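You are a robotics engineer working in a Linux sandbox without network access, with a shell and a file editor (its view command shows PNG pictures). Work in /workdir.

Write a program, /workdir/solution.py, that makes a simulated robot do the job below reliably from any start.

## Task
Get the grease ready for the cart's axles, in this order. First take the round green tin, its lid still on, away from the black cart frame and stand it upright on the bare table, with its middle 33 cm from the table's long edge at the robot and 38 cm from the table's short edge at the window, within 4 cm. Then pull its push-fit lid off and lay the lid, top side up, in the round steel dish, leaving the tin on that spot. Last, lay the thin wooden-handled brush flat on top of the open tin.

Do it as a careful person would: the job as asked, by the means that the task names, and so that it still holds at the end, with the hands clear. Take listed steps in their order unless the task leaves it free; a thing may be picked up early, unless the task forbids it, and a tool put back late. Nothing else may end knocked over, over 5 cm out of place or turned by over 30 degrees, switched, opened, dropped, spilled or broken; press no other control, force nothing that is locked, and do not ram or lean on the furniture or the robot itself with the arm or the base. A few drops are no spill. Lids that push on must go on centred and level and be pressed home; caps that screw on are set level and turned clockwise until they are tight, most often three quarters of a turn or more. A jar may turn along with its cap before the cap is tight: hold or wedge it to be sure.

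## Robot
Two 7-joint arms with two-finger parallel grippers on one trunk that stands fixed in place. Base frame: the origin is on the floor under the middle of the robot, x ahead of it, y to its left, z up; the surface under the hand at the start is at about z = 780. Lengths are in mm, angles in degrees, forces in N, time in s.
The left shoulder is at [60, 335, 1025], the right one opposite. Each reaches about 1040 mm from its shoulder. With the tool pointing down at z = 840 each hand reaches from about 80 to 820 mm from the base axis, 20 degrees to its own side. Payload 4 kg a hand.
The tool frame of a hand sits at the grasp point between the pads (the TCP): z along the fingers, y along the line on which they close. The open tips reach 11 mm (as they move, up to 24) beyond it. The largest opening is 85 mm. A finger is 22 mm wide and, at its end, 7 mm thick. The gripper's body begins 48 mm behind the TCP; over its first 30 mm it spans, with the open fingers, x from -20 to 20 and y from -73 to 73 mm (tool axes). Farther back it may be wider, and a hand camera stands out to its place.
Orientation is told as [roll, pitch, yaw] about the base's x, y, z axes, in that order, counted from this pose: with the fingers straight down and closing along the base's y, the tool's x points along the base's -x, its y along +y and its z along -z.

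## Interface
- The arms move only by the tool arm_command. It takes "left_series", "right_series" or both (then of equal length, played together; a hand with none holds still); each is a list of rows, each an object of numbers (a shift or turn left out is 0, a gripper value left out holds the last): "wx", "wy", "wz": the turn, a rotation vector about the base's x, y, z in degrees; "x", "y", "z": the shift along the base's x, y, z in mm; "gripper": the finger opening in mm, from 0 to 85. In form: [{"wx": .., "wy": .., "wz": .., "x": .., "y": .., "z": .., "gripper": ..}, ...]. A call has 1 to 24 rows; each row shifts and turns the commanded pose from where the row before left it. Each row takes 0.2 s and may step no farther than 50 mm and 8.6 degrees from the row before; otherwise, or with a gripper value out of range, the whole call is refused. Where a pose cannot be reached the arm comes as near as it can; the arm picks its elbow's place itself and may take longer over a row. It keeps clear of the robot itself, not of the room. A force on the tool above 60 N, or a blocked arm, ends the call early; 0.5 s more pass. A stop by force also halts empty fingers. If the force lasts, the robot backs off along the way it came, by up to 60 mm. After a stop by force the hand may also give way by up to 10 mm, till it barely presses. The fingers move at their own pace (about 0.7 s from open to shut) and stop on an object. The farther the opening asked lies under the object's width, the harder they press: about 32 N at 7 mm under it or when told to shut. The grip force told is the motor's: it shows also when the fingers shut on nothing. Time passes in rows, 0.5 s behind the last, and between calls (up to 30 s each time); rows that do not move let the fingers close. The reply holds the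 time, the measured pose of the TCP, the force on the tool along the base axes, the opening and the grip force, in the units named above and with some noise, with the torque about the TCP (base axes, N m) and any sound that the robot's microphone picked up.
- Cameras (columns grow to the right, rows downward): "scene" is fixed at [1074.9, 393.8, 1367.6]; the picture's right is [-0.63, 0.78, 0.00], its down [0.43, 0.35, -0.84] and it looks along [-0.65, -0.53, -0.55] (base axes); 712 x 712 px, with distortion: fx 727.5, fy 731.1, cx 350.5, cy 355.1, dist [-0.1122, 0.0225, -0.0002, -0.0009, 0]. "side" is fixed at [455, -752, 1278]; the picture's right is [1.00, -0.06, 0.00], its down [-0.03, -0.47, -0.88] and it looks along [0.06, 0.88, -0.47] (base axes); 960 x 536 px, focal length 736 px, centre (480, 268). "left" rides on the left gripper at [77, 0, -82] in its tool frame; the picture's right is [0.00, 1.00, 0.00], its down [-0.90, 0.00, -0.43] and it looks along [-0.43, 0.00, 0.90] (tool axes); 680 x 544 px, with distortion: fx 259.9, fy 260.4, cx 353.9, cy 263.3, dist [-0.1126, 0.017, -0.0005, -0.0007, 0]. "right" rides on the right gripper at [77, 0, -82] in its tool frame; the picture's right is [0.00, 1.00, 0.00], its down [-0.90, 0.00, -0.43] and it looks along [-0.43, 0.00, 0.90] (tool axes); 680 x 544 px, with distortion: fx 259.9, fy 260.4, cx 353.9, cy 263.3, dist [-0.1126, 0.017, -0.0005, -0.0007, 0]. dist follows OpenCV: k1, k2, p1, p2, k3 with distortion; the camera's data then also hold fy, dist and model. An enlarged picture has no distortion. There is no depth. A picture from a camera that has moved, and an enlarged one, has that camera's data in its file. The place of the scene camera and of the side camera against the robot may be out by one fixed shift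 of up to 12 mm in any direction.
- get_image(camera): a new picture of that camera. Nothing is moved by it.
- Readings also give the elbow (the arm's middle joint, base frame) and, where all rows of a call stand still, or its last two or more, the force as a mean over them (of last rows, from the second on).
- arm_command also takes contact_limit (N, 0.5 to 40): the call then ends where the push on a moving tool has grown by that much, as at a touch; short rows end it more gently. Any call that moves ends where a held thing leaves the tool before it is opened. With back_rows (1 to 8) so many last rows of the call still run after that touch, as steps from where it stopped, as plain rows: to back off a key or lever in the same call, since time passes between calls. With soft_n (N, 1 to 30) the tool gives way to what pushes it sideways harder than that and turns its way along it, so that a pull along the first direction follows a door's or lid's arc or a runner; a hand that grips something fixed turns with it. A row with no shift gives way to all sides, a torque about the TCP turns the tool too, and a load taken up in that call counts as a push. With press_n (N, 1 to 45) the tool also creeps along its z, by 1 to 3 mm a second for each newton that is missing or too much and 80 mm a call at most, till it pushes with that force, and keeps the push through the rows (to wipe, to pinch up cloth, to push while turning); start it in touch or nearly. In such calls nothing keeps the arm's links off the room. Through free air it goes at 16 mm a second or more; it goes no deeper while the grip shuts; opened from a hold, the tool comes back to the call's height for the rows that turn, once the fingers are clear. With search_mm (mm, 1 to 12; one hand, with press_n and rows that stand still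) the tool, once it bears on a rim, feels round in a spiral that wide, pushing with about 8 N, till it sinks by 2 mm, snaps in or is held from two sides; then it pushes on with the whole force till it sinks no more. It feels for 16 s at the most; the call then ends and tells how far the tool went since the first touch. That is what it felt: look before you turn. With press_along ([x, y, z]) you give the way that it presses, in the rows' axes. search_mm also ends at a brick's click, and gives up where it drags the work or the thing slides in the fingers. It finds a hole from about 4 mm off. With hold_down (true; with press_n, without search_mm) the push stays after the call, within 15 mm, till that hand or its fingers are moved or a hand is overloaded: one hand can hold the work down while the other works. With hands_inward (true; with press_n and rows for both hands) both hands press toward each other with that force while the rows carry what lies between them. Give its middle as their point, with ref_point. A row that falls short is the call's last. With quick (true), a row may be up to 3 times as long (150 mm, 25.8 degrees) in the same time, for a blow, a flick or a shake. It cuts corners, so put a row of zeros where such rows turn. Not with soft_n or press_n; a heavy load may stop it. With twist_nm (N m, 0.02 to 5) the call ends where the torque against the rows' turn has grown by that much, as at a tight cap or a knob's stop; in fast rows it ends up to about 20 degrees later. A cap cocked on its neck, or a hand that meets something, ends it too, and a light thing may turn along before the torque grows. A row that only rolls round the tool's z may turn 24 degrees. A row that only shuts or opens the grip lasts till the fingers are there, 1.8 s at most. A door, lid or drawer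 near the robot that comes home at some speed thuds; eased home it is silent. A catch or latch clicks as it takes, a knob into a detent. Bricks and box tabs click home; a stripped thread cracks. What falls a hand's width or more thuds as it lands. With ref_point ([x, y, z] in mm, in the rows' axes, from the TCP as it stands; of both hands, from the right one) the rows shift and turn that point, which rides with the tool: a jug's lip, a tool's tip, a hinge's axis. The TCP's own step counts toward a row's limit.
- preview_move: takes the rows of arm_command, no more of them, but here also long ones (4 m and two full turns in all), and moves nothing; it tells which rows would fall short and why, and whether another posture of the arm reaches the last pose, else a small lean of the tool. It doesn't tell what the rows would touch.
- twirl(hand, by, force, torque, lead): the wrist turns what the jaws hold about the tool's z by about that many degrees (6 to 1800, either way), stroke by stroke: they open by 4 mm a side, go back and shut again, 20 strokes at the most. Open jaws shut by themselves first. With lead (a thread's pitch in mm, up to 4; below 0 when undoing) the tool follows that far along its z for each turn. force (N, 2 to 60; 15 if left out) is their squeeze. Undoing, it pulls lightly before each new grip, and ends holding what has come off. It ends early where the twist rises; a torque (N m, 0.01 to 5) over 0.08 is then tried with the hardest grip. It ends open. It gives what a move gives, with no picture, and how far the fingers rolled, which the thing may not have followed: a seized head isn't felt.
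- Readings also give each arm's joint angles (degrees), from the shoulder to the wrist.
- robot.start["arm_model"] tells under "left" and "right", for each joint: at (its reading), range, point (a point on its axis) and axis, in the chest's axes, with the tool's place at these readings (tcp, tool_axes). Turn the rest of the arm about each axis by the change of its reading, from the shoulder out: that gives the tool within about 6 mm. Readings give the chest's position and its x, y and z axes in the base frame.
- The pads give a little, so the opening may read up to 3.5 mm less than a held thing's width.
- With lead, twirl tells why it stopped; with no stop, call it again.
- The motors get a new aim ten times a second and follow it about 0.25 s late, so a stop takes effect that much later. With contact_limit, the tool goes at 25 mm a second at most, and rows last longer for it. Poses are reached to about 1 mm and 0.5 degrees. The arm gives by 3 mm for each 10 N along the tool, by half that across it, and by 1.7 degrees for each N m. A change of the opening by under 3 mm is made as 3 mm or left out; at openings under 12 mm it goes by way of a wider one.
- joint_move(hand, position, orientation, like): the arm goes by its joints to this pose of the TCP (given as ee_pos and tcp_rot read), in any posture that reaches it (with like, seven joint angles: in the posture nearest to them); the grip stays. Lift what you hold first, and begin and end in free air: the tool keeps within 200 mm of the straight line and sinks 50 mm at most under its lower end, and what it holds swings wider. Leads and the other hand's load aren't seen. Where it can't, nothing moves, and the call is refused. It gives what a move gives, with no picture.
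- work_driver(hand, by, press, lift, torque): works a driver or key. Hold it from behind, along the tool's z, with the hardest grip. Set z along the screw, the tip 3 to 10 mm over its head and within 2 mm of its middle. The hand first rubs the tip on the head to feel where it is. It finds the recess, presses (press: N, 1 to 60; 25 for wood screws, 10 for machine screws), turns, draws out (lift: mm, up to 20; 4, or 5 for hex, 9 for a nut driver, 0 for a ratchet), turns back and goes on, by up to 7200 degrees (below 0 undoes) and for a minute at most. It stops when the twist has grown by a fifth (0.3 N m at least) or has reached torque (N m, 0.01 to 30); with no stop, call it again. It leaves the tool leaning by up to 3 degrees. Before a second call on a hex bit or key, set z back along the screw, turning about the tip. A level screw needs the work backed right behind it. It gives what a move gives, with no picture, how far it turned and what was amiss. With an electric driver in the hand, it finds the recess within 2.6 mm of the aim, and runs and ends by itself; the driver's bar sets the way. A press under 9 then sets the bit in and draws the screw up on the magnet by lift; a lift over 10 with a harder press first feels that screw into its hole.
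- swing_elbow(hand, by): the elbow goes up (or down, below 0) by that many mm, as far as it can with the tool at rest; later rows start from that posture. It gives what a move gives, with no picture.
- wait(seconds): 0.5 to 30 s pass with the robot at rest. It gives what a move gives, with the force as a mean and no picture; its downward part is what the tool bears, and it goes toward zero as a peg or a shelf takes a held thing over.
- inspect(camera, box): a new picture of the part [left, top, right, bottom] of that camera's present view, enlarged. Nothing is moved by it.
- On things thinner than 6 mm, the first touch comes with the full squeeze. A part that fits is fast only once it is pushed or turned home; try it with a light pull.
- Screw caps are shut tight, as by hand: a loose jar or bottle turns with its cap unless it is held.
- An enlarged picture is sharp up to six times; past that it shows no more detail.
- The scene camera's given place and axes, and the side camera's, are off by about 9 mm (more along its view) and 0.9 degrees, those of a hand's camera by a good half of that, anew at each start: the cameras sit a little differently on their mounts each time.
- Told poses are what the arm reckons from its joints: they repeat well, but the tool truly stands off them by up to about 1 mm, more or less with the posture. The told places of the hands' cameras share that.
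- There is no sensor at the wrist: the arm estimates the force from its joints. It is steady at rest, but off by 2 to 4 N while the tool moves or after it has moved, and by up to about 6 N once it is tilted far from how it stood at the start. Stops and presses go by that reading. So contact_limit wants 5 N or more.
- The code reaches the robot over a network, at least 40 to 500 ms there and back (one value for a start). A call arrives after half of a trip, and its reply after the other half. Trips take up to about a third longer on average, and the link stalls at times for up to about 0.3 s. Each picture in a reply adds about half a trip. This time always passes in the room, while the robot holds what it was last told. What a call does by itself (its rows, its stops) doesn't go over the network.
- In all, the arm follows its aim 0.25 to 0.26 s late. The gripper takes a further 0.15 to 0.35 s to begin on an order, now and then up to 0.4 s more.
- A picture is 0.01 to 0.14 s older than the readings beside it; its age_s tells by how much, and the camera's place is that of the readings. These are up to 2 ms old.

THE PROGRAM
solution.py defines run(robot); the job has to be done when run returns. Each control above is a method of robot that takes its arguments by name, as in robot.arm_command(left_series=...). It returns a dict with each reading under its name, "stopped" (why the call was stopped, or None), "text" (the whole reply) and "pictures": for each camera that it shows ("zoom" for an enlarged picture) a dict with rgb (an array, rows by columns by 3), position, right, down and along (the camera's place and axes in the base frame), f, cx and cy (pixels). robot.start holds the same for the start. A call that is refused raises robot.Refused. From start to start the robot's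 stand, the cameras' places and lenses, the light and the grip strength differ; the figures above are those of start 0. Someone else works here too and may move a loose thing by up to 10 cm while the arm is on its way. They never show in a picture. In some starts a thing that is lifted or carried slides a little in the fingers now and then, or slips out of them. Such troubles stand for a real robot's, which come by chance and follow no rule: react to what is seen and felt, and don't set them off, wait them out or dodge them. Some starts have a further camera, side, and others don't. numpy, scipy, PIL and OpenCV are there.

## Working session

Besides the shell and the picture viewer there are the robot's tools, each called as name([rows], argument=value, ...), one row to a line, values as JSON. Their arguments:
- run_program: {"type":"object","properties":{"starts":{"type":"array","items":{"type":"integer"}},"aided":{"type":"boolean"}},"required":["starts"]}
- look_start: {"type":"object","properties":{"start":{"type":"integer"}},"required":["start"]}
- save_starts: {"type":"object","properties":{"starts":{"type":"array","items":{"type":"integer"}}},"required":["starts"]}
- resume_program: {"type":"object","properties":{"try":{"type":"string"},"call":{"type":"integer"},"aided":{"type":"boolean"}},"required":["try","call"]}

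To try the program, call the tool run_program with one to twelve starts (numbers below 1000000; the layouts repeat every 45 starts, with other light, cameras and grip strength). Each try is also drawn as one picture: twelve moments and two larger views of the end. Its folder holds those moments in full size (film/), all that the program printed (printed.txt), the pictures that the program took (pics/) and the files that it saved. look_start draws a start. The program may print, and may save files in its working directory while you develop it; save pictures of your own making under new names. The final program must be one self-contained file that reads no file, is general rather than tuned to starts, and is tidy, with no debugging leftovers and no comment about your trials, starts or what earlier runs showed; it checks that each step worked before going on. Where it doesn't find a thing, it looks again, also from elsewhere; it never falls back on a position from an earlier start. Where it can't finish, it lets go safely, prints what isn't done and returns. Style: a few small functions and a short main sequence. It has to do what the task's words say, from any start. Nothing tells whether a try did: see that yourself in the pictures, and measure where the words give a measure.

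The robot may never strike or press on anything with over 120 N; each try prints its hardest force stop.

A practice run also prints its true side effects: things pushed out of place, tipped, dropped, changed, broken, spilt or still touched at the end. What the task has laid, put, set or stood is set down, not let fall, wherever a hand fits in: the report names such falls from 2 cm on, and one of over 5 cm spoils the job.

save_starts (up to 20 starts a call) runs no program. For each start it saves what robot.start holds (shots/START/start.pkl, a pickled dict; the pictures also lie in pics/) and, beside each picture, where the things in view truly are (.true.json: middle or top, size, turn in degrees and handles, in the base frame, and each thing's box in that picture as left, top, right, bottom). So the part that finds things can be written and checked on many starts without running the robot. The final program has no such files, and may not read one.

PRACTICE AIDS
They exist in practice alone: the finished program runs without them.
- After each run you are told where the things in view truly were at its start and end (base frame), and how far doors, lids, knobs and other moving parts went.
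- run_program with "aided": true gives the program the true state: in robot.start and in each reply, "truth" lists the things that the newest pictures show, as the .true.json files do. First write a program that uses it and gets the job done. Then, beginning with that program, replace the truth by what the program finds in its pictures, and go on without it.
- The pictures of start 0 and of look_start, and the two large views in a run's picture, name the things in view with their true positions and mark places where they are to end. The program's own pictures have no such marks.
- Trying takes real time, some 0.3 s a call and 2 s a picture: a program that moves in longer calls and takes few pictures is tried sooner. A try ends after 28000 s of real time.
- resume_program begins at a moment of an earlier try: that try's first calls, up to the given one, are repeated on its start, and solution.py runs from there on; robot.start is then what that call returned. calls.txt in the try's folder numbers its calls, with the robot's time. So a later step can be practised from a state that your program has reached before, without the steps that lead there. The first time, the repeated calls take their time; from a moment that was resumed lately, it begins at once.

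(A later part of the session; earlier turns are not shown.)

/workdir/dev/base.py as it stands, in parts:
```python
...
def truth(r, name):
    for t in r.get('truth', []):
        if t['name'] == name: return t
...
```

View /workdir/t1.png

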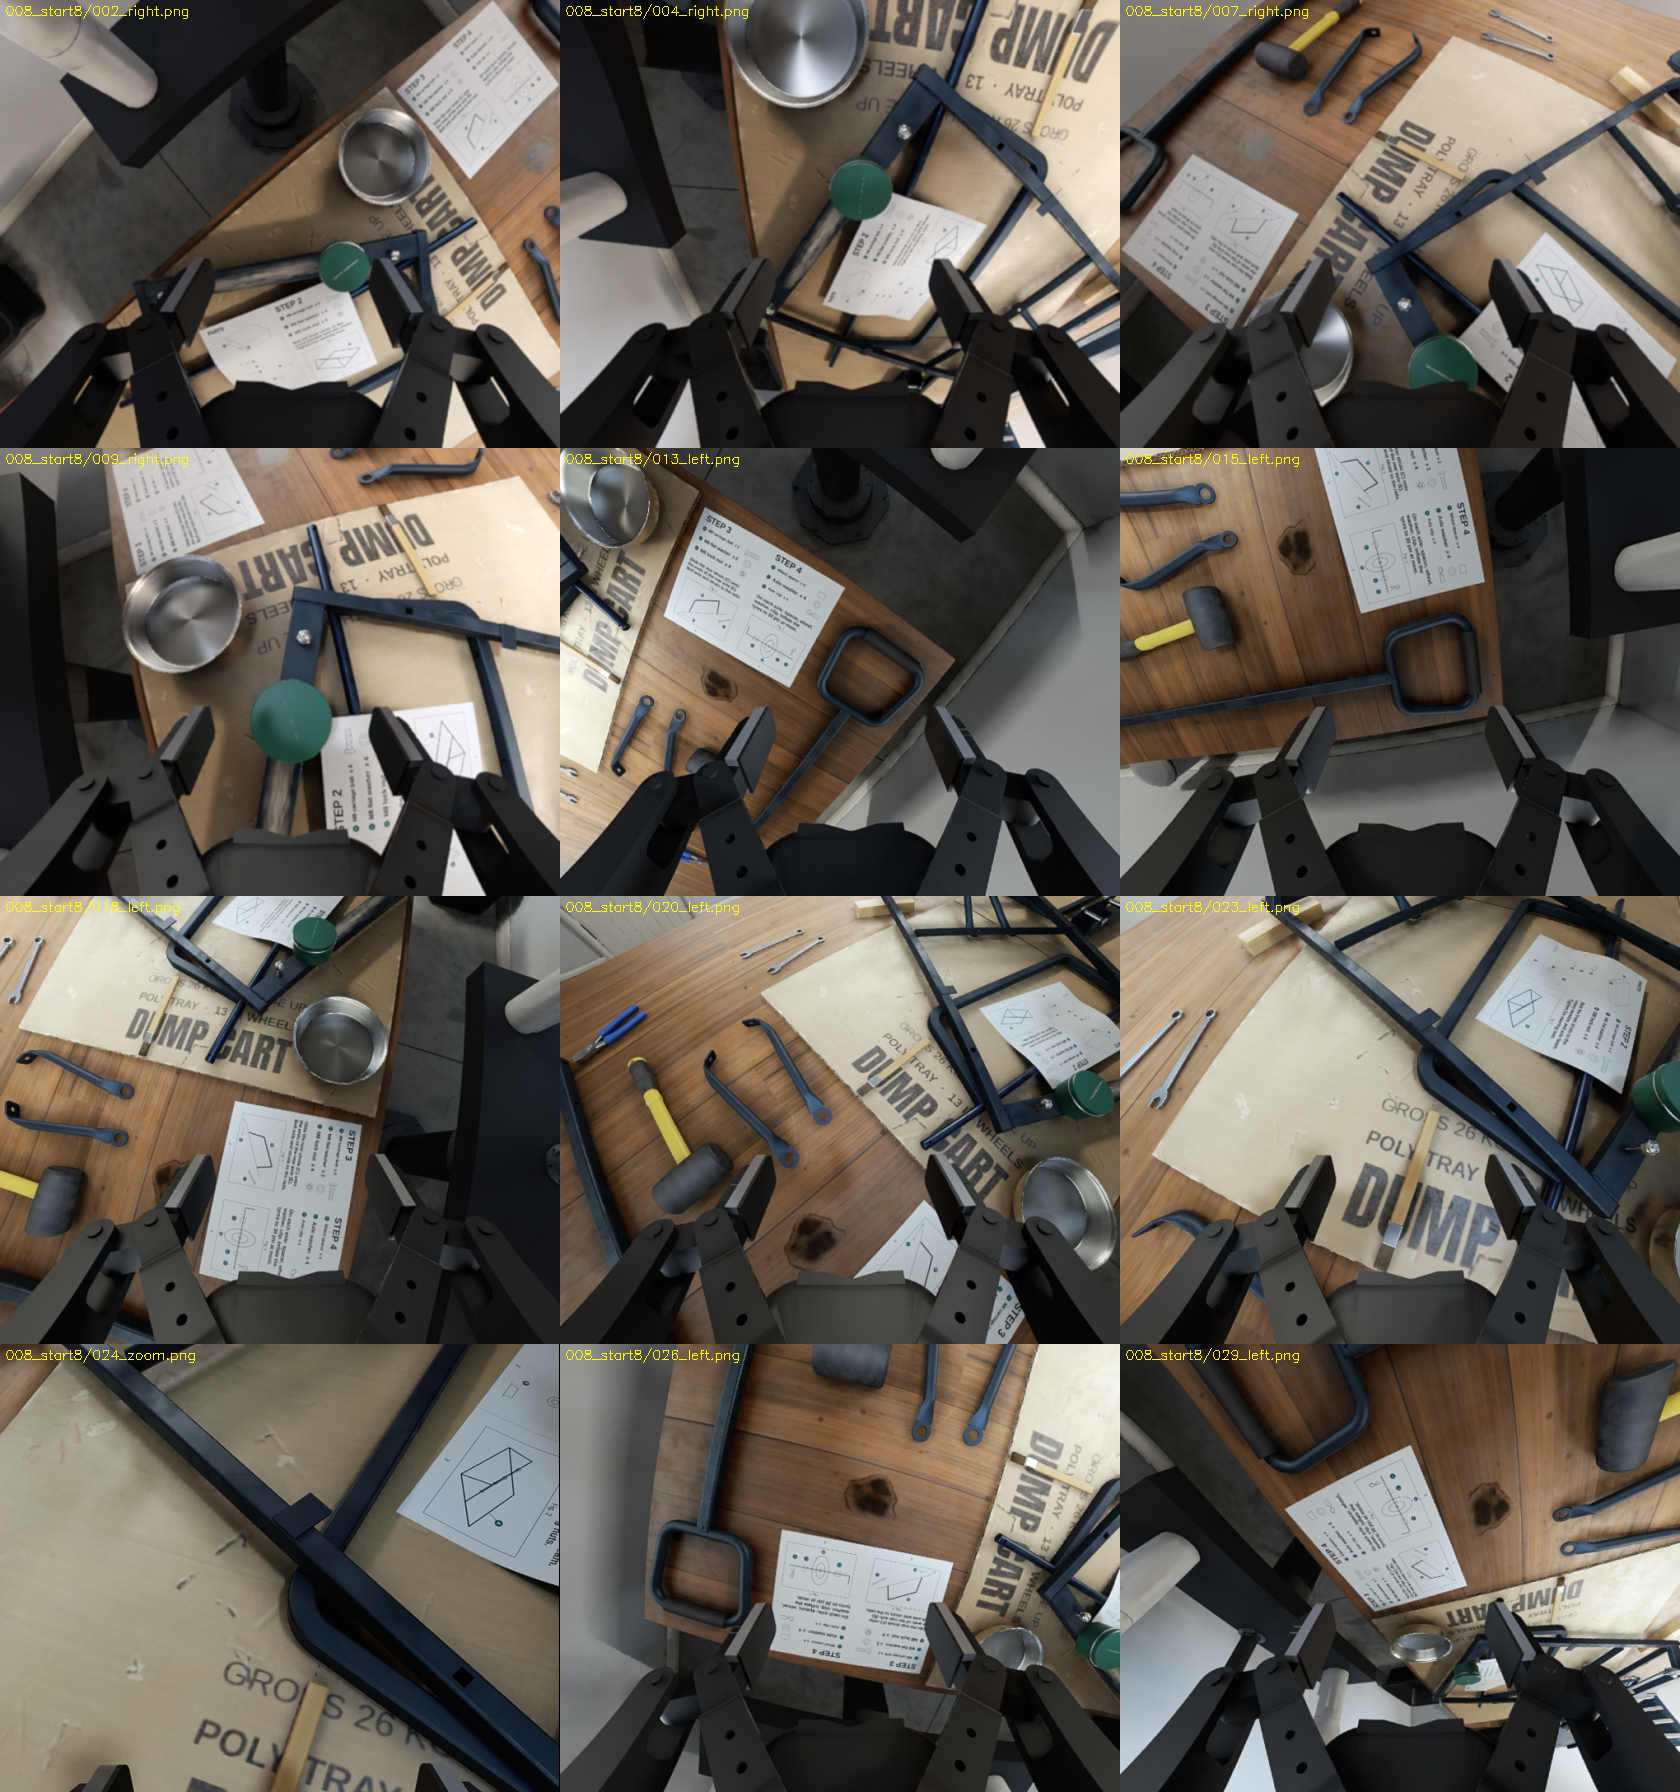

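View /workdir/t2.png

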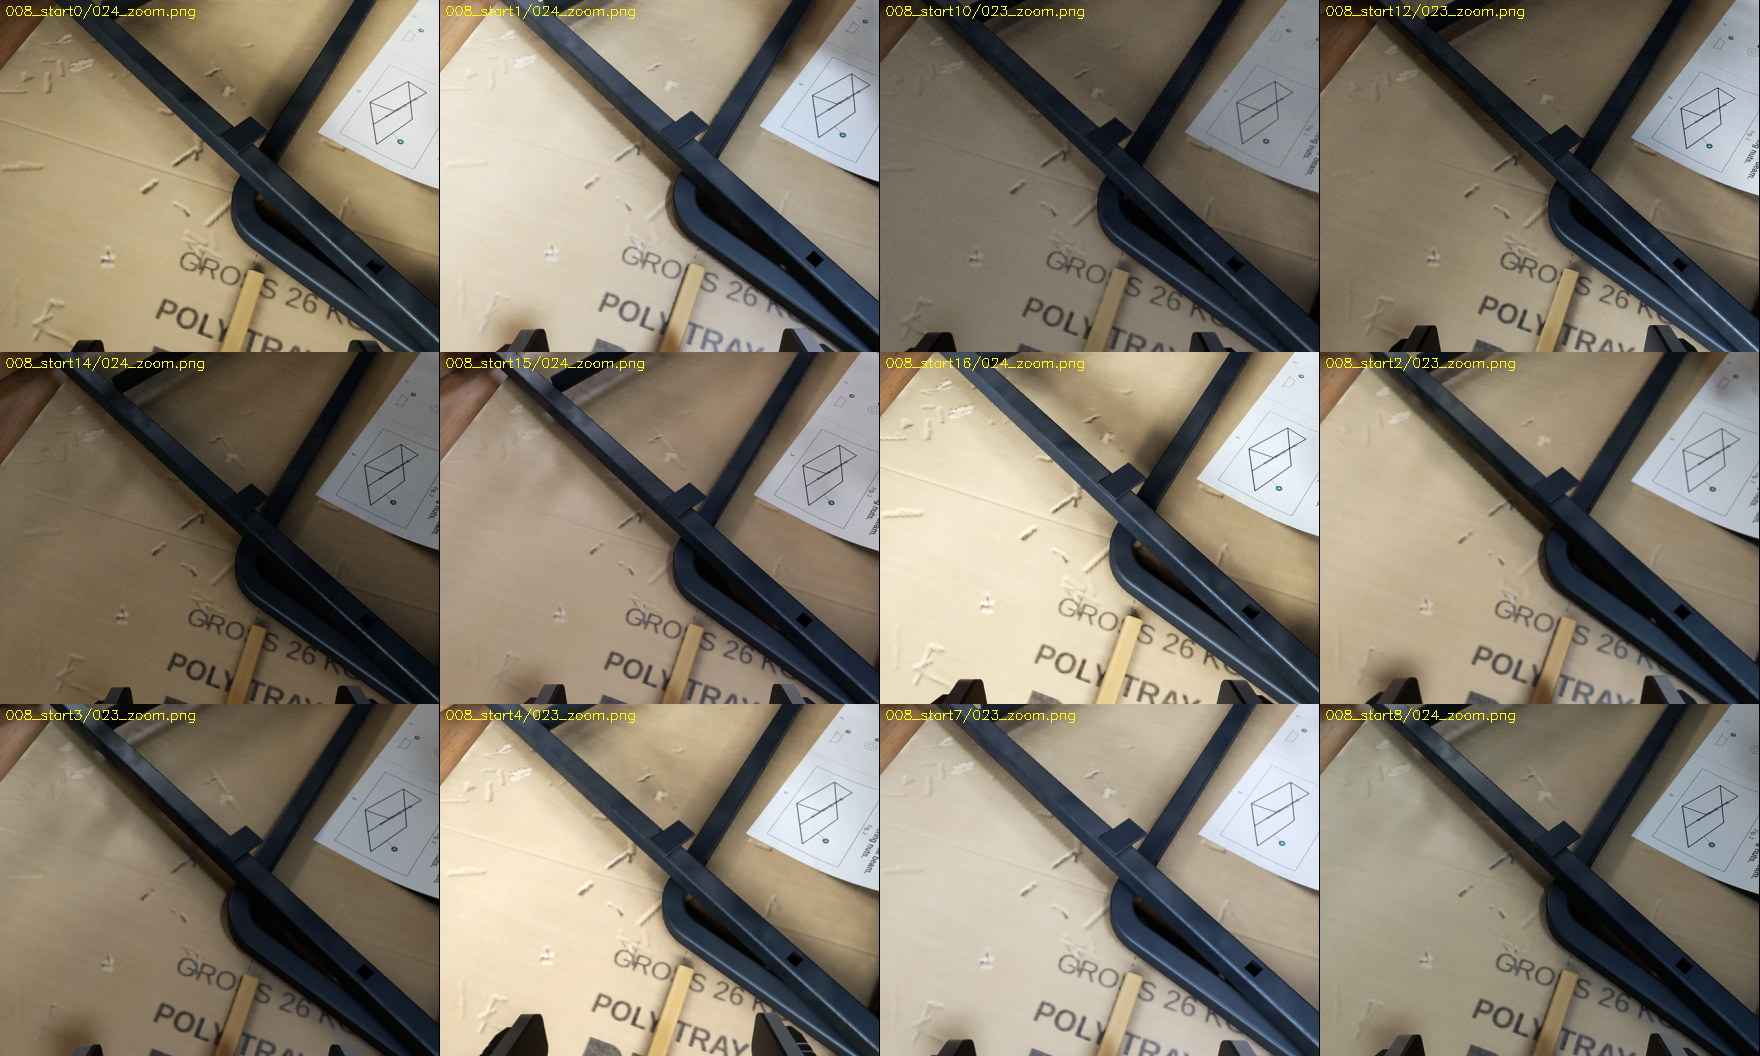

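```bash
cd /workdir; cat > dev/vis.py <<'E'
import cv2
import numpy as np
from scipy.optimize import least_squares
from scipy.spatial.transform import Rotation

TABLE_Z = 780.0
UP = np.array([0.0, 0.0, 1.0])
# Outline of the open gripper in a hand camera's view, as tangents of the view angles.
OWN_FINGERS = np.array([(-1.9, 0.95), (-1.05, 0.46), (-0.64, 0.15), (-0.28, 0.12), (-0.28, 0.47),
                        (-0.38, 0.68), (0.33, 0.68), (0.24, 0.47), (0.24, 0.12), (0.61, 0.15),
                        (1.02, 0.46), (1.9, 0.95)])


def heading(azimuth):
    a = np.radians(azimuth)
    return np.stack([np.cos(a), np.sin(a), 0 * a], -1)


class View:
    """A picture with its camera; mount is the camera's offset (turn, shift) in its own axes."""

    def __init__(self, picture, mount):
        self.picture, self.mount = picture, mount
        self.rgb = np.asarray(picture["rgb"], np.float32)
        self.dist = np.asarray(picture.get("dist", np.zeros(5)), float)
        self.lens = np.array([[picture["f"], 0, picture["cx"]],
                              [0, picture.get("fy", picture["f"]), picture["cy"]], [0, 0, 1.0]])

    def pose(self, mount=None):
        mount = self.mount if mount is None else mount
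        axes = np.array([self.picture[k] for k in ("right", "down", "along")], float)
        turned = Rotation.from_rotvec(mount[:3], degrees=True).as_matrix() @ axes
        return self.picture["position"] + mount[3:] @ axes, turned

    def tangents(self, points):
        place, axes = self.pose()
        local = (points - place) @ axes.T
        return local[..., :2] / np.maximum(local[..., 2:], 1.0)

    def sample(self, points):
        """The colours at a grid of points in the room, and which of them are in free view."""
        x, y = np.moveaxis(self.tangents(points), -1, 0)
        k1, k2, p1, p2, k3 = self.dist
        r2 = np.minimum(x * x + y * y, 4.0)
        gain = 1 + r2 * (k1 + r2 * (k2 + r2 * k3))
        u = self.lens[0, 0] * (x * gain + 2 * p1 * x * y + p2 * (r2 + 2 * x * x)) + self.lens[0, 2]
        v = self.lens[1, 1] * (y * gain + 2 * p2 * x * y + p1 * (r2 + 2 * y * y)) + self.lens[1, 2]
        height, width = self.rgb.shape[:2]
        free = (r2 < 4) & (u > 2) & (u < width - 3) & (v > 2) & (v < height - 3)
        free &= y < np.interp(x, np.sort(OWN_FINGERS[:, 0]), OWN_FINGERS[:, 1])
        colours = cv2.remap(self.rgb, u.astype(np.float32), v.astype(np.float32), cv2.INTER_LINEAR,
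                            borderMode=cv2.BORDER_REPLICATE)
        return colours, free


def plane(low, high, z, step):
    """A level grid of points; rows run along x and columns along y."""
    x, y = np.meshgrid(np.arange(low[0], high[0], step), np.arange(low[1], high[1], step), indexing="ij")
    return np.dstack([x, y, np.full_like(x, z)]).astype(float)


def blur(image, sigma):
    return cv2.GaussianBlur(np.asarray(image, np.float32), (0, 0), sigma)


def shrink(mask, size):
    return cv2.erode(mask.astype(np.uint8), np.ones((size, size), np.uint8), borderValue=0) > 0


def texture_tracks(views, half=12, reach=16):
    """Follows marks on the table from view to view; gives each one's view tangents (NaN: unseen)."""
    grid = plane((250, -600), (1050, 600), TABLE_Z + 4, 1.25)
    maps = []
    for view in views:
        colours, free = view.sample(grid)
        grey = np.log(colours.mean(2) + 10)
        free &= np.linalg.norm(grid - view.pose()[0], axis=2) < 520
        maps.append((blur(grey, 0.9) - blur(grey, 6), shrink(free, 2 * half + 1)))
    tracks, edge = [], half + reach
    for first, (detail, free) in enumerate(maps):
        inner = free & shrink(np.ones_like(free), 2 * edge + 1)
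        marks = cv2.goodFeaturesToTrack(detail, 200, 0.02, 14, mask=inner.astype(np.uint8), blockSize=9)
        for c, r in [] if marks is None else marks[:, 0].astype(int):
            patch = detail[r - half:r + half + 1, c - half:c + half + 1]
            track = np.full((len(views), 2), np.nan)
            for k, (other, other_free) in enumerate(maps):
                if not other_free[r, c]:
                    continue
                fit = cv2.matchTemplate(other[r - edge:r + edge + 1, c - edge:c + edge + 1], patch,
                                        cv2.TM_CCOEFF_NORMED)
                i, j = np.unravel_index(fit.argmax(), fit.shape)
                if fit[i, j] > 0.8 and 0 < i < 2 * reach and 0 < j < 2 * reach:
                    shift = np.array([i + vertex(fit[i - 1:i + 2, j]), j + vertex(fit[i, j - 1:j + 2])]) - reach
                    track[k] = views[k].tangents(grid[r, c] + np.r_[1.25 * shift, 0])
            if np.isfinite(track[:, 0]).sum() >= 3:
                tracks.append(track)
    return np.array(tracks).reshape(-1, len(views), 2)


def vertex(three):
    """Where the parabola through three neighbouring values peaks, counted from the middle one."""
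    return 0.5 * (three[2] - three[0]) / np.maximum(2 * three[1] - three[0] - three[2], 1e-9)


def ray_misses(views, tracks, mount):
    """How far (mm) each track's rays pass from their common point, and these points."""
    poses = [view.pose(mount) for view in views]
    places = np.array([place for place, _ in poses])
    local = np.dstack([np.nan_to_num(tracks), np.ones(tracks.shape[:2])])
    rays = np.einsum("tvi,vij->tvj", local, np.array([axes for _, axes in poses]))
    rays /= np.linalg.norm(rays, axis=2, keepdims=True)
    across = (np.eye(3) - rays[..., :, None] * rays[..., None, :]) * np.isfinite(tracks[..., :1, None])
    points = np.linalg.solve(across.sum(1), np.einsum("tvij,vj->ti", across, places)[..., None])[..., 0]
    return np.einsum("tvij,tvj->tvi", across, points[:, None] - places), points


def calibrate(views):
    """Finds how a hand camera really sits on its mount, from views taken in different poses."""
    mount = views[0].mount
    for scale in (1.0, 0.4):
        tracks = texture_tracks(views)
        if len(tracks) < 20:
            return False
        def misfit(trial):
            return np.r_[ray_misses(views, tracks, trial)[0].ravel(), trial[:3] / 1.0, trial[3:] / 10]
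        mount[:] = least_squares(misfit, mount, loss="cauchy", f_scale=scale).x
    return True
E
cat > dev/load.py <<'E'
import glob,json,cv2,numpy as np,pickle,os
from vis import *
def pic(f):
    p={k:(np.array(v) if isinstance(v,list) else v) for k,v in json.load(open(f[:-4]+'.json')).items()}
    p['rgb']=cv2.imread(f)[:,:,::-1].copy(); return p
def load(d,cam,mount):
    return [View(pic(f),mount) for f in sorted(glob.glob(f'{d}/pics/*_{cam}.png'))]
def tr(d,name):
    T=pickle.load(open(d+'/truth.pkl','rb'))
    t=[t for t in T if t['name']==name][0]; return np.array(t.get('centre',t.get('top')))
E
cat > dev/t_cal.py <<'E'
import time
from load import *
np.set_printoptions(precision=2,suppress=True,linewidth=160)
M={}
for d in sorted(glob.glob('runs/008_*')):
  for cam in ('right','left'):
    m=np.zeros(6); V=load(d,cam,m); t=time.time(); ok=calibrate(V); t=time.time()-t
    T=texture_tracks(V); e,P=ray_misses(V,T,m); e=np.linalg.norm(e,axis=2); seen=np.isfinite(T[...,0])
    g=tr(d,'assembly table right end'); sel=(P[:,1]>g[1]-120)&(P[:,1]<g[1]+130)&(P[:,0]<g[0]-90)
    print(d[-8:],cam,m,len(T),seen.sum(0),'miss %.2f'%np.median(e[seen]),'paper z %.1f'%(np.median(P[sel,2]) if sel.any() else 0),'%.1fs'%t)
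    M[d,cam]=m
pickle.dump(M,open('dev/mounts.pkl','wb'))
E
PYTHONPATH=dev python3 dev/t_cal.py
```

```text
Traceback (most recent call last):
  File "/workdir/dev/t_cal.py", line 2, in <module>
    from load import *
  File "/workdir/dev/load.py", line 1, in <module>
    import glob,json,cv2,numpy as np,pickle,os
ModuleNotFoundError: No module named 'cv2'
```

```bash
cd /workdir; ls; ls dev runs; cat dev/base.py; cat dev/vis.py; cat dev/load.py; cat dev/t_cal.py; cat dev/sheet.py
```

```text
dev
m_left.png
m_right.png
m_scene.png
mont.py
pics
runs
shots
solution.py
start0
summ.py
t1.png
t2.png
dev:
base.py
load.py
m1.py
sheet.py
t_cal.py
vis.py

runs:
004_start0
005_start0
006_start0
007_start0
008_start0
008_start1
008_start10
008_start12
008_start14
008_start15
008_start16
008_start2
008_start3
008_start4
008_start7
008_start8
import numpy as np, cv2, pickle
from scipy.spatial.transform import Rotation as Rot

DOWN = np.diag([-1.0, 1.0, -1.0]); Z = np.array([0, 0, 1.])
def rpy(r): return Rot.from_euler('xyz', r, degrees=True).as_matrix() @ DOWN
def tool(az, lean):
    return Rot.from_euler('ZY', [az, -lean], degrees=True).as_matrix() @ np.diag([1., -1., -1.])
def hd(az): return np.array([np.cos(np.radians(az)), np.sin(np.radians(az)), 0])

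class Rig:
    def __init__(s, robot):
        s.robot = robot; s.last = robot.start
        s.cmd = {h: s.pose(h) for h in ('left', 'right')}
        s.ang = {}
        for h in s.cmd:
            R = s.cmd[h][1]
            az = np.degrees(np.arctan2(R[0, 1], -R[1, 1]))
            az = (az - 140) % 360 + 140 if h == 'left' else (az + 140) % 360 - 140
            s.ang[h] = np.array([az, np.degrees(np.arctan2(R[:, 2] @ hd(az), -R[2, 2]))])
    def pose(s, h):
        return np.array(s.last[h + '_ee_pos'], float), rpy(s.last[h + '_tcp_rot'])
    def go(s, h, p, az=None, lean=None, grip=None, step=40., quiet=False, **kw):
        p0, R0 = s.cmd[h]; a0 = s.ang[h]
        a1 = np.array([a0[0] if az is None else az, a0[1] if lean is None else lean], float)
        p = np.array(p, float)
        n = max(1, int(np.ceil(max(np.linalg.norm(p - p0) / step, np.linalg.norm(a1 - a0) / 7.5))))
        rows = []; pp, RR = p0, R0
        for i in range(1, n + 1):
            q = p0 + (p - p0) * i / n; R = tool(*(a0 + (a1 - a0) * i / n))
            row = dict(zip(('x', 'y', 'z', 'wx', 'wy', 'wz'), map(float, np.r_[q - pp, Rot.from_matrix(R @ RR.T).as_rotvec(degrees=True)])))
            if grip is not None: row['gripper'] = float(grip)
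            rows.append(row); pp, RR = q, R
        s.cmd[h] = (pp, RR); s.ang[h] = a1
        for i in range(0, len(rows), 24):
            s.last = s.robot.arm_command(**{h + '_series': rows[i:i + 24]}, **kw)
            if s.last['stopped']:
                s.cmd[h] = (s.pose(h)[0], RR); break
        if not quiet: s.say(h, p)
        return s.last
    def say(s, h, p=None):
        r = s.last
        print(h, 't', r['time'], r[h + '_ee_pos'], '' if p is None else np.round(r[h + '_ee_pos'] - p, 1), r[h + '_tcp_rot'], 'F', r[h + '_ft_force'], 'w', r[h + '_width'], r[h + '_gripper_force'], 'J', [round(j) for j in r[h + '_joint angles']], r['stopped'] or '', [l for l in r['text'].split('\n') if not l.startswith(('left', 'right', 'chest', 'time'))] or '')
def truth(r, name):
    for t in r.get('truth', []):
        if t['name'] == name: return t
def look(g, cam='scene', names=('grease tin', 'grease tin lid')):
    r = g.robot.get_image(camera=cam)
    for n in names:
        t = truth(r, n)
        if t: print('   T', n, t['centre'], t['yaw'], t['tilt'], t['foot_top_z'])
    return r
def grip(g, h, w, n=2):
    g.last = g.robot.arm_command(**{h + '_series': [dict(gripper=float(w))] + [dict()] * n}); g.say(h)
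import cv2
import numpy as np
from scipy.optimize import least_squares
from scipy.spatial.transform import Rotation

TABLE_Z = 780.0
UP = np.array([0.0, 0.0, 1.0])
# Outline of the open gripper in a hand camera's view, as tangents of the view angles.
OWN_FINGERS = np.array([(-1.9, 0.95), (-1.05, 0.46), (-0.64, 0.15), (-0.28, 0.12), (-0.28, 0.47),
                        (-0.38, 0.68), (0.33, 0.68), (0.24, 0.47), (0.24, 0.12), (0.61, 0.15),
                        (1.02, 0.46), (1.9, 0.95)])


def heading(azimuth):
    a = np.radians(azimuth)
    return np.stack([np.cos(a), np.sin(a), 0 * a], -1)


class View:
    """A picture with its camera; mount is the camera's offset (turn, shift) in its own axes."""

    def __init__(self, picture, mount):
        self.picture, self.mount = picture, mount
        self.rgb = np.asarray(picture["rgb"], np.float32)
        self.dist = np.asarray(picture.get("dist", np.zeros(5)), float)
        self.lens = np.array([[picture["f"], 0, picture["cx"]],
                              [0, picture.get("fy", picture["f"]), picture["cy"]], [0, 0, 1.0]])

    def pose(self, mount=None):
        mount = self.mount if mount is None else mount
        axes = np.array([self.picture[k] for k in ("right", "down", "along")], float)
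        turned = Rotation.from_rotvec(mount[:3], degrees=True).as_matrix() @ axes
        return self.picture["position"] + mount[3:] @ axes, turned

    def tangents(self, points):
        place, axes = self.pose()
        local = (points - place) @ axes.T
        return local[..., :2] / np.maximum(local[..., 2:], 1.0)

    def sample(self, points):
        """The colours at a grid of points in the room, and which of them are in free view."""
        x, y = np.moveaxis(self.tangents(points), -1, 0)
        k1, k2, p1, p2, k3 = self.dist
        r2 = np.minimum(x * x + y * y, 4.0)
        gain = 1 + r2 * (k1 + r2 * (k2 + r2 * k3))
        u = self.lens[0, 0] * (x * gain + 2 * p1 * x * y + p2 * (r2 + 2 * x * x)) + self.lens[0, 2]
        v = self.lens[1, 1] * (y * gain + 2 * p2 * x * y + p1 * (r2 + 2 * y * y)) + self.lens[1, 2]
        height, width = self.rgb.shape[:2]
        free = (r2 < 4) & (u > 2) & (u < width - 3) & (v > 2) & (v < height - 3)
        free &= y < np.interp(x, np.sort(OWN_FINGERS[:, 0]), OWN_FINGERS[:, 1])
        colours = cv2.remap(self.rgb, u.astype(np.float32), v.astype(np.float32), cv2.INTER_LINEAR,
                            borderMode=cv2.BORDER_REPLICATE)
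        return colours, free


def plane(low, high, z, step):
    """A level grid of points; rows run along x and columns along y."""
    x, y = np.meshgrid(np.arange(low[0], high[0], step), np.arange(low[1], high[1], step), indexing="ij")
    return np.dstack([x, y, np.full_like(x, z)]).astype(float)


def blur(image, sigma):
    return cv2.GaussianBlur(np.asarray(image, np.float32), (0, 0), sigma)


def shrink(mask, size):
    return cv2.erode(mask.astype(np.uint8), np.ones((size, size), np.uint8), borderValue=0) > 0


def texture_tracks(views, half=12, reach=16):
    """Follows marks on the table from view to view; gives each one's view tangents (NaN: unseen)."""
    grid = plane((250, -600), (1050, 600), TABLE_Z + 4, 1.25)
    maps = []
    for view in views:
        colours, free = view.sample(grid)
        grey = np.log(colours.mean(2) + 10)
        free &= np.linalg.norm(grid - view.pose()[0], axis=2) < 520
        maps.append((blur(grey, 0.9) - blur(grey, 6), shrink(free, 2 * half + 1)))
    tracks, edge = [], half + reach
    for first, (detail, free) in enumerate(maps):
        inner = free & shrink(np.ones_like(free), 2 * edge + 1)
        marks = cv2.goodFeaturesToTrack(detail, 200, 0.02, 14, mask=inner.astype(np.uint8), blockSize=9)
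        for c, r in [] if marks is None else marks[:, 0].astype(int):
            patch = detail[r - half:r + half + 1, c - half:c + half + 1]
            track = np.full((len(views), 2), np.nan)
            for k, (other, other_free) in enumerate(maps):
                if not other_free[r, c]:
                    continue
                fit = cv2.matchTemplate(other[r - edge:r + edge + 1, c - edge:c + edge + 1], patch,
                                        cv2.TM_CCOEFF_NORMED)
                i, j = np.unravel_index(fit.argmax(), fit.shape)
                if fit[i, j] > 0.8 and 0 < i < 2 * reach and 0 < j < 2 * reach:
                    shift = np.array([i + vertex(fit[i - 1:i + 2, j]), j + vertex(fit[i, j - 1:j + 2])]) - reach
                    track[k] = views[k].tangents(grid[r, c] + np.r_[1.25 * shift, 0])
            if np.isfinite(track[:, 0]).sum() >= 3:
                tracks.append(track)
    return np.array(tracks).reshape(-1, len(views), 2)


def vertex(three):
    """Where the parabola through three neighbouring values peaks, counted from the middle one."""
    return 0.5 * (three[2] - three[0]) / np.maximum(2 * three[1] - three[0] - three[2], 1e-9)


def ray_misses(views, tracks, mount):
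    """How far (mm) each track's rays pass from their common point, and these points."""
    poses = [view.pose(mount) for view in views]
    places = np.array([place for place, _ in poses])
    local = np.dstack([np.nan_to_num(tracks), np.ones(tracks.shape[:2])])
    rays = np.einsum("tvi,vij->tvj", local, np.array([axes for _, axes in poses]))
    rays /= np.linalg.norm(rays, axis=2, keepdims=True)
    across = (np.eye(3) - rays[..., :, None] * rays[..., None, :]) * np.isfinite(tracks[..., :1, None])
    points = np.linalg.solve(across.sum(1), np.einsum("tvij,vj->ti", across, places)[..., None])[..., 0]
    return np.einsum("tvij,tvj->tvi", across, points[:, None] - places), points


def calibrate(views):
    """Finds how a hand camera really sits on its mount, from views taken in different poses."""
    mount = views[0].mount
    for scale in (1.0, 0.4):
        tracks = texture_tracks(views)
        if len(tracks) < 20:
            return False
        def misfit(trial):
            return np.r_[ray_misses(views, tracks, trial)[0].ravel(), trial[:3] / 1.0, trial[3:] / 10]
        mount[:] = least_squares(misfit, mount, loss="cauchy", f_scale=scale).x
    return True
import glob,json,cv2,numpy as np,pickle,os
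from vis import *
def pic(f):
    p={k:(np.array(v) if isinstance(v,list) else v) for k,v in json.load(open(f[:-4]+'.json')).items()}
    p['rgb']=cv2.imread(f)[:,:,::-1].copy(); return p
def load(d,cam,mount):
    return [View(pic(f),mount) for f in sorted(glob.glob(f'{d}/pics/*_{cam}.png'))]
def tr(d,name):
    T=pickle.load(open(d+'/truth.pkl','rb'))
    t=[t for t in T if t['name']==name][0]; return np.array(t.get('centre',t.get('top')))
import time
from load import *
np.set_printoptions(precision=2,suppress=True,linewidth=160)
M={}
for d in sorted(glob.glob('runs/008_*')):
  for cam in ('right','left'):
    m=np.zeros(6); V=load(d,cam,m); t=time.time(); ok=calibrate(V); t=time.time()-t
    T=texture_tracks(V); e,P=ray_misses(V,T,m); e=np.linalg.norm(e,axis=2); seen=np.isfinite(T[...,0])
    g=tr(d,'assembly table right end'); sel=(P[:,1]>g[1]-120)&(P[:,1]<g[1]+130)&(P[:,0]<g[0]-90)
    print(d[-8:],cam,m,len(T),seen.sum(0),'miss %.2f'%np.median(e[seen]),'paper z %.1f'%(np.median(P[sel,2]) if sel.any() else 0),'%.1fs'%t)
    M[d,cam]=m
pickle.dump(M,open('dev/mounts.pkl','wb'))
import sys,cv2,numpy as np
def sheet(files,out,cols=3,w=560,h=448,gamma=1):
    ims=[]
    for f in files:
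        im=cv2.imread(f) if isinstance(f,str) else f
        sc=min(w/im.shape[1],h/im.shape[0]); r=cv2.resize(im,None,fx=sc,fy=sc,interpolation=cv2.INTER_AREA)
        if gamma!=1: r=(255*(r/255.)**gamma).astype(np.uint8)
        c=np.zeros((h,w,3),np.uint8); c[:r.shape[0],:r.shape[1]]=r[:h,:w]
        if isinstance(f,str): cv2.putText(c,f.replace('runs/','').replace('pics/','')[-34:],(5,15),0,0.45,(0,255,255),1)
        ims.append(c)
    while len(ims)%cols: ims.append(ims[0]*0)
    cv2.imwrite(out,np.vstack([np.hstack(ims[i:i+cols]) for i in range(0,len(ims),cols)]))
if __name__=='__main__': sheet(sys.argv[2:],sys.argv[1])
```

```bash
cd /workdir; cat solution.py | sed -n 1,200p | tail -60; ls runs/008_start0/pics; cat runs/008_start0/pics/002_right.json 2>/dev/null | head -60
```

```text
class Rig:
    def __init__(s, robot):
        s.robot = robot; s.last = robot.start
        s.cmd = {h: s.pose(h) for h in ('left', 'right')}
        s.ang = {}
        for h in s.cmd:
            R = s.cmd[h][1]
            az = np.degrees(np.arctan2(R[0, 1], -R[1, 1]))
            az = (az - 140) % 360 + 140 if h == 'left' else (az + 140) % 360 - 140
            s.ang[h] = np.array([az, np.degrees(np.arctan2(R[:, 2] @ hd(az), -R[2, 2]))])
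    def pose(s, h):
        return np.array(s.last[h + '_ee_pos'], float), rpy(s.last[h + '_tcp_rot'])
    def go(s, h, p, az=None, lean=None, grip=None, step=40., quiet=False, **kw):
        p0, R0 = s.cmd[h]; a0 = s.ang[h]
        a1 = np.array([a0[0] if az is None else az, a0[1] if lean is None else lean], float)
        p = np.array(p, float)
        n = max(1, int(np.ceil(max(np.linalg.norm(p - p0) / step, np.linalg.norm(a1 - a0) / 7.5))))
        rows = []; pp, RR = p0, R0
        for i in range(1, n + 1):
            q = p0 + (p - p0) * i / n; R = tool(*(a0 + (a1 - a0) * i / n))
            row = dict(zip(('x', 'y', 'z', 'wx', 'wy', 'wz'), map(float, np.r_[q - pp, Rot.from_matrix(R @ RR.T).as_rotvec(degrees=True)])))
            if grip is not None: row['gripper'] = float(grip)
            rows.append(row); pp, RR = q, R
        s.cmd[h] = (pp, RR); s.ang[h] = a1
        for i in range(0, len(rows), 24):
            s.last = s.robot.arm_command(**{h + '_series': rows[i:i + 24]}, **kw)
            if s.last['stopped']:
                s.cmd[h] = (s.pose(h)[0], RR); break
        if not quiet: s.say(h, p)
        return s.last
    def say(s, h, p=None):
        r = s.last
        print(h, 't', r['time'], r[h + '_ee_pos'], '' if p is None else np.round(r[h + '_ee_pos'] - p, 1), r[h + '_tcp_rot'], 'F', r[h + '_ft_force'], 'w', r[h + '_width'], r[h + '_gripper_force'], 'J', [round(j) for j in r[h + '_joint angles']], r['stopped'] or '', [l for l in r['text'].split('\n') if not l.startswith(('left', 'right', 'chest', 'time'))] or '')
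def truth(r, name):
    for t in r.get('truth', []):
        if t['name'] == name: return t
def look(g, cam='scene', names=('grease tin', 'grease tin lid')):
    r = g.robot.get_image(camera=cam)
    for n in names:
        t = truth(r, n)
        if t: print('   T', n, t['centre'], t['yaw'], t['tilt'], t['foot_top_z'])
    return r
def grip(g, h, w, n=2):
    g.last = g.robot.arm_command(**{h + '_series': [dict(gripper=float(w))] + [dict()] * n}); g.say(h)

def run(robot):
    g = Rig(robot)
    tin = np.array(truth(robot.start, 'grease tin lid')['centre']); brush = np.array(truth(robot.start, 'grease brush')['centre'])
    goal = np.array(truth(robot.start, 'assembly table right end')['top'])
    pickle.dump(robot.start['truth'], open('truth.pkl', 'wb'))
    for p, az, lean in [((480, -260, 1060), 140, 20), ((560, -220, 1020), 95, -5), ((640, -160, 1000), 30, 40)]:
        g.go('right', p, az, lean); look(g, 'right', ())
    g.go('right', tin + 90 * Z, 70, 35); look(g, 'right')
    g.go('right', (560, -330, 1040), 70, 35)
    for p, az, lean in [((470, 380, 1080), 215, 10), ((540, 400, 1060), 260, 10), ((520, 120, 1020), 285, 35), ((720, 120, 1000), 320, 45)]:
        g.go('left', p, az, lean); look(g, 'left', ())
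    g.go('left', brush + 120 * Z, 290, 45); look(g, 'left', ('grease brush',))
    robot.inspect(camera='left', box=[190, 60, 520, 330])
    g.go('left', (600, 220, 1020), 375, 15); look(g, 'left', ())
    g.go('left', (600, 300, 1020), 430, -15); look(g, 'left', ())
000_left.json
000_left.png
000_right.json
000_right.png
000_scene.json
000_scene.png
000_side.json
000_side.png
002_right.json
002_right.png
004_right.json
004_right.png
007_right.json
007_right.png
009_right.json
009_right.png
013_left.json
013_left.png
015_left.json
015_left.png
018_left.json
018_left.png
020_left.json
020_left.png
023_left.json
023_left.png
024_zoom.json
024_zoom.png
026_left.json
026_left.png
029_left.json
029_left.png
{"position": [446.3, -231.9, 1162.6], "right": [0.6444, 0.7647, -0.0045], "down": [0.7615, -0.6413, 0.0941], "along": [0.0691, -0.064, -0.9955], "f": 259.9, "cx": 353.9, "cy": 263.3, "fy": 260.4, "dist": [-0.1126, 0.017, -0.0005, -0.0007, 0], "model": "radial", "age_s": 0.043}
```

```bash
cd /workdir; time python3 dev/t_cal.py
```

```text
8_start0 right [-0.12 -0.39 -0.38 -2.91 -6.65 -2.21] 209 [103 150 161  88 180] miss 0.26 paper z 780.4 1.1s
8_start0 left [-0.14 -0.44  0.12 -3.42 -3.5   8.  ] 606 [397 417 382 290 160  20 429 458] miss 0.23 paper z 780.6 2.0s
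8_start1 right [  0.03   0.65   0.15   3.38  -0.3  -10.86] 212 [123 175 145  76 161] miss 0.25 paper z 780.2 1.0s
8_start1 left [ 0.76  0.27 -0.11 -1.72 -2.65  5.32] 522 [351 385 354 167  85  36 347 395] miss 0.22 paper z 779.4 2.0s
_start10 right [-0.52 -0.04 -0.37  3.48 -4.98  4.7 ] 189 [ 88 126 168  89 140] miss 0.39 paper z 0.0 1.0s
_start10 left [-0.04 -0.3   0.08  9.14 -1.32  4.68] 625 [373 411 411 265 156  30 439 413] miss 1.27 paper z 779.6 2.2s
_start12 right [ 0.04 -0.42  0.46  1.08  1.54 11.93] 159 [ 86 115 129  72 110] miss 0.46 paper z 0.0 0.9s
_start12 left [ -0.06  -0.11  -0.11  -2.17  -1.48 -10.32] 556 [381 306 345 226 139  68 384 372] miss 0.43 paper z 781.3 2.0s
_start14 right [-0.12  0.64 -0.28 -5.24  1.65  3.64] 369 [253 279 283 135 264] miss 0.27 paper z 779.2 1.2s
_start14 left [  0.09   0.29  -0.48  -5.59  -6.66 -12.21] 534 [359 343 342 223 144  41 393 368] miss 0.30 paper z 780.1 2.0s
_start15 right [-0.01 -0.02 -0.03 -0.06  2.42 -3.28] 278 [154 197 197 124 248] miss 0.11 paper z 780.4 1.1s
_start15 left [ -0.22   0.29  -0.09  -3.24  -4.61 -11.62] 527 [344 389 371 239 103  15 393 408] miss 0.18 paper z 780.2 2.0s
_start16 right [ 0.33  0.22  0.44 -0.96  0.42 -3.63] 224 [137 190 157  71 171] miss 0.21 paper z 780.5 1.1s
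_start16 left [ 0.33 -0.26  0.24 -1.55 -1.04  4.97] 580 [343 382 373 211 144  44 397 402] miss 0.34 paper z 779.1 2.1s
8_start2 right [  0.37   0.05  -0.06   2.    -2.98 -20.27] 129 [ 47  78 111  66 104] miss 0.28 paper z 0.0 1.1s
8_start2 left [ 0.58  0.   -0.32  2.79 -0.94 -1.62] 490 [356 308 289 228 107  57 369 374] miss 0.19 paper z 781.1 2.0s
8_start3 right [-0.42  0.28 -0.36 -0.22 -3.45 -4.64] 278 [151 169 196 152 222] miss 0.27 paper z 779.7 1.1s
8_start3 left [-0.01 -0.21  0.06 -0.14 -5.82 -0.01] 526 [353 376 346 289  98  23 385 399] miss 0.26 paper z 780.0 2.0s
8_start4 right [ 0.08 -0.99 -0.8  -2.11 -1.72  7.94] 221 [127 169 156  84 170] miss 0.20 paper z 781.1 1.1s
8_start4 left [ 0.19  0.49 -0.44  5.15  3.62 -7.51] 521 [347 377 346 201 108  32 408 385] miss 0.17 paper z 779.2 2.0s
8_start7 right [-0.43  0.44 -0.01  9.14 -0.97 -1.35] 153 [ 94 119 111  55 106] miss 0.18 paper z 781.3 1.0s
8_start7 left [-0.15  0.02  0.21  0.32 -1.97  7.93] 587 [406 400 385 241 102  48 398 475] miss 0.15 paper z 780.6 1.8s
8_start8 right [-0.59  0.11  0.27  1.06  1.24  3.17] 148 [ 21  78 125 115 127] miss 0.19 paper z 780.2 1.0s
8_start8 left [-0.12 -0.48 -0.1  -0.06 -1.61 -0.32] 489 [188 352 310 287  97  20 372 385] miss 0.26 paper z 780.3 1.9s
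real	0m56.100s
user	1m1.990s
sys	0m1.957s
```

```bash
cd /workdir; python3 dev/sheet.py t1.png runs/008_start0/pics/00[0-9]_right.png runs/008_start0/pics/0*_left.png runs/008_start0/pics/024_zoom.png runs/008_start0/pics/000_scene.png; python3 -c "
import cv2; im=cv2.imread('t1.png'); print(im.shape)"
```

```text
(2240, 1680, 3)
```

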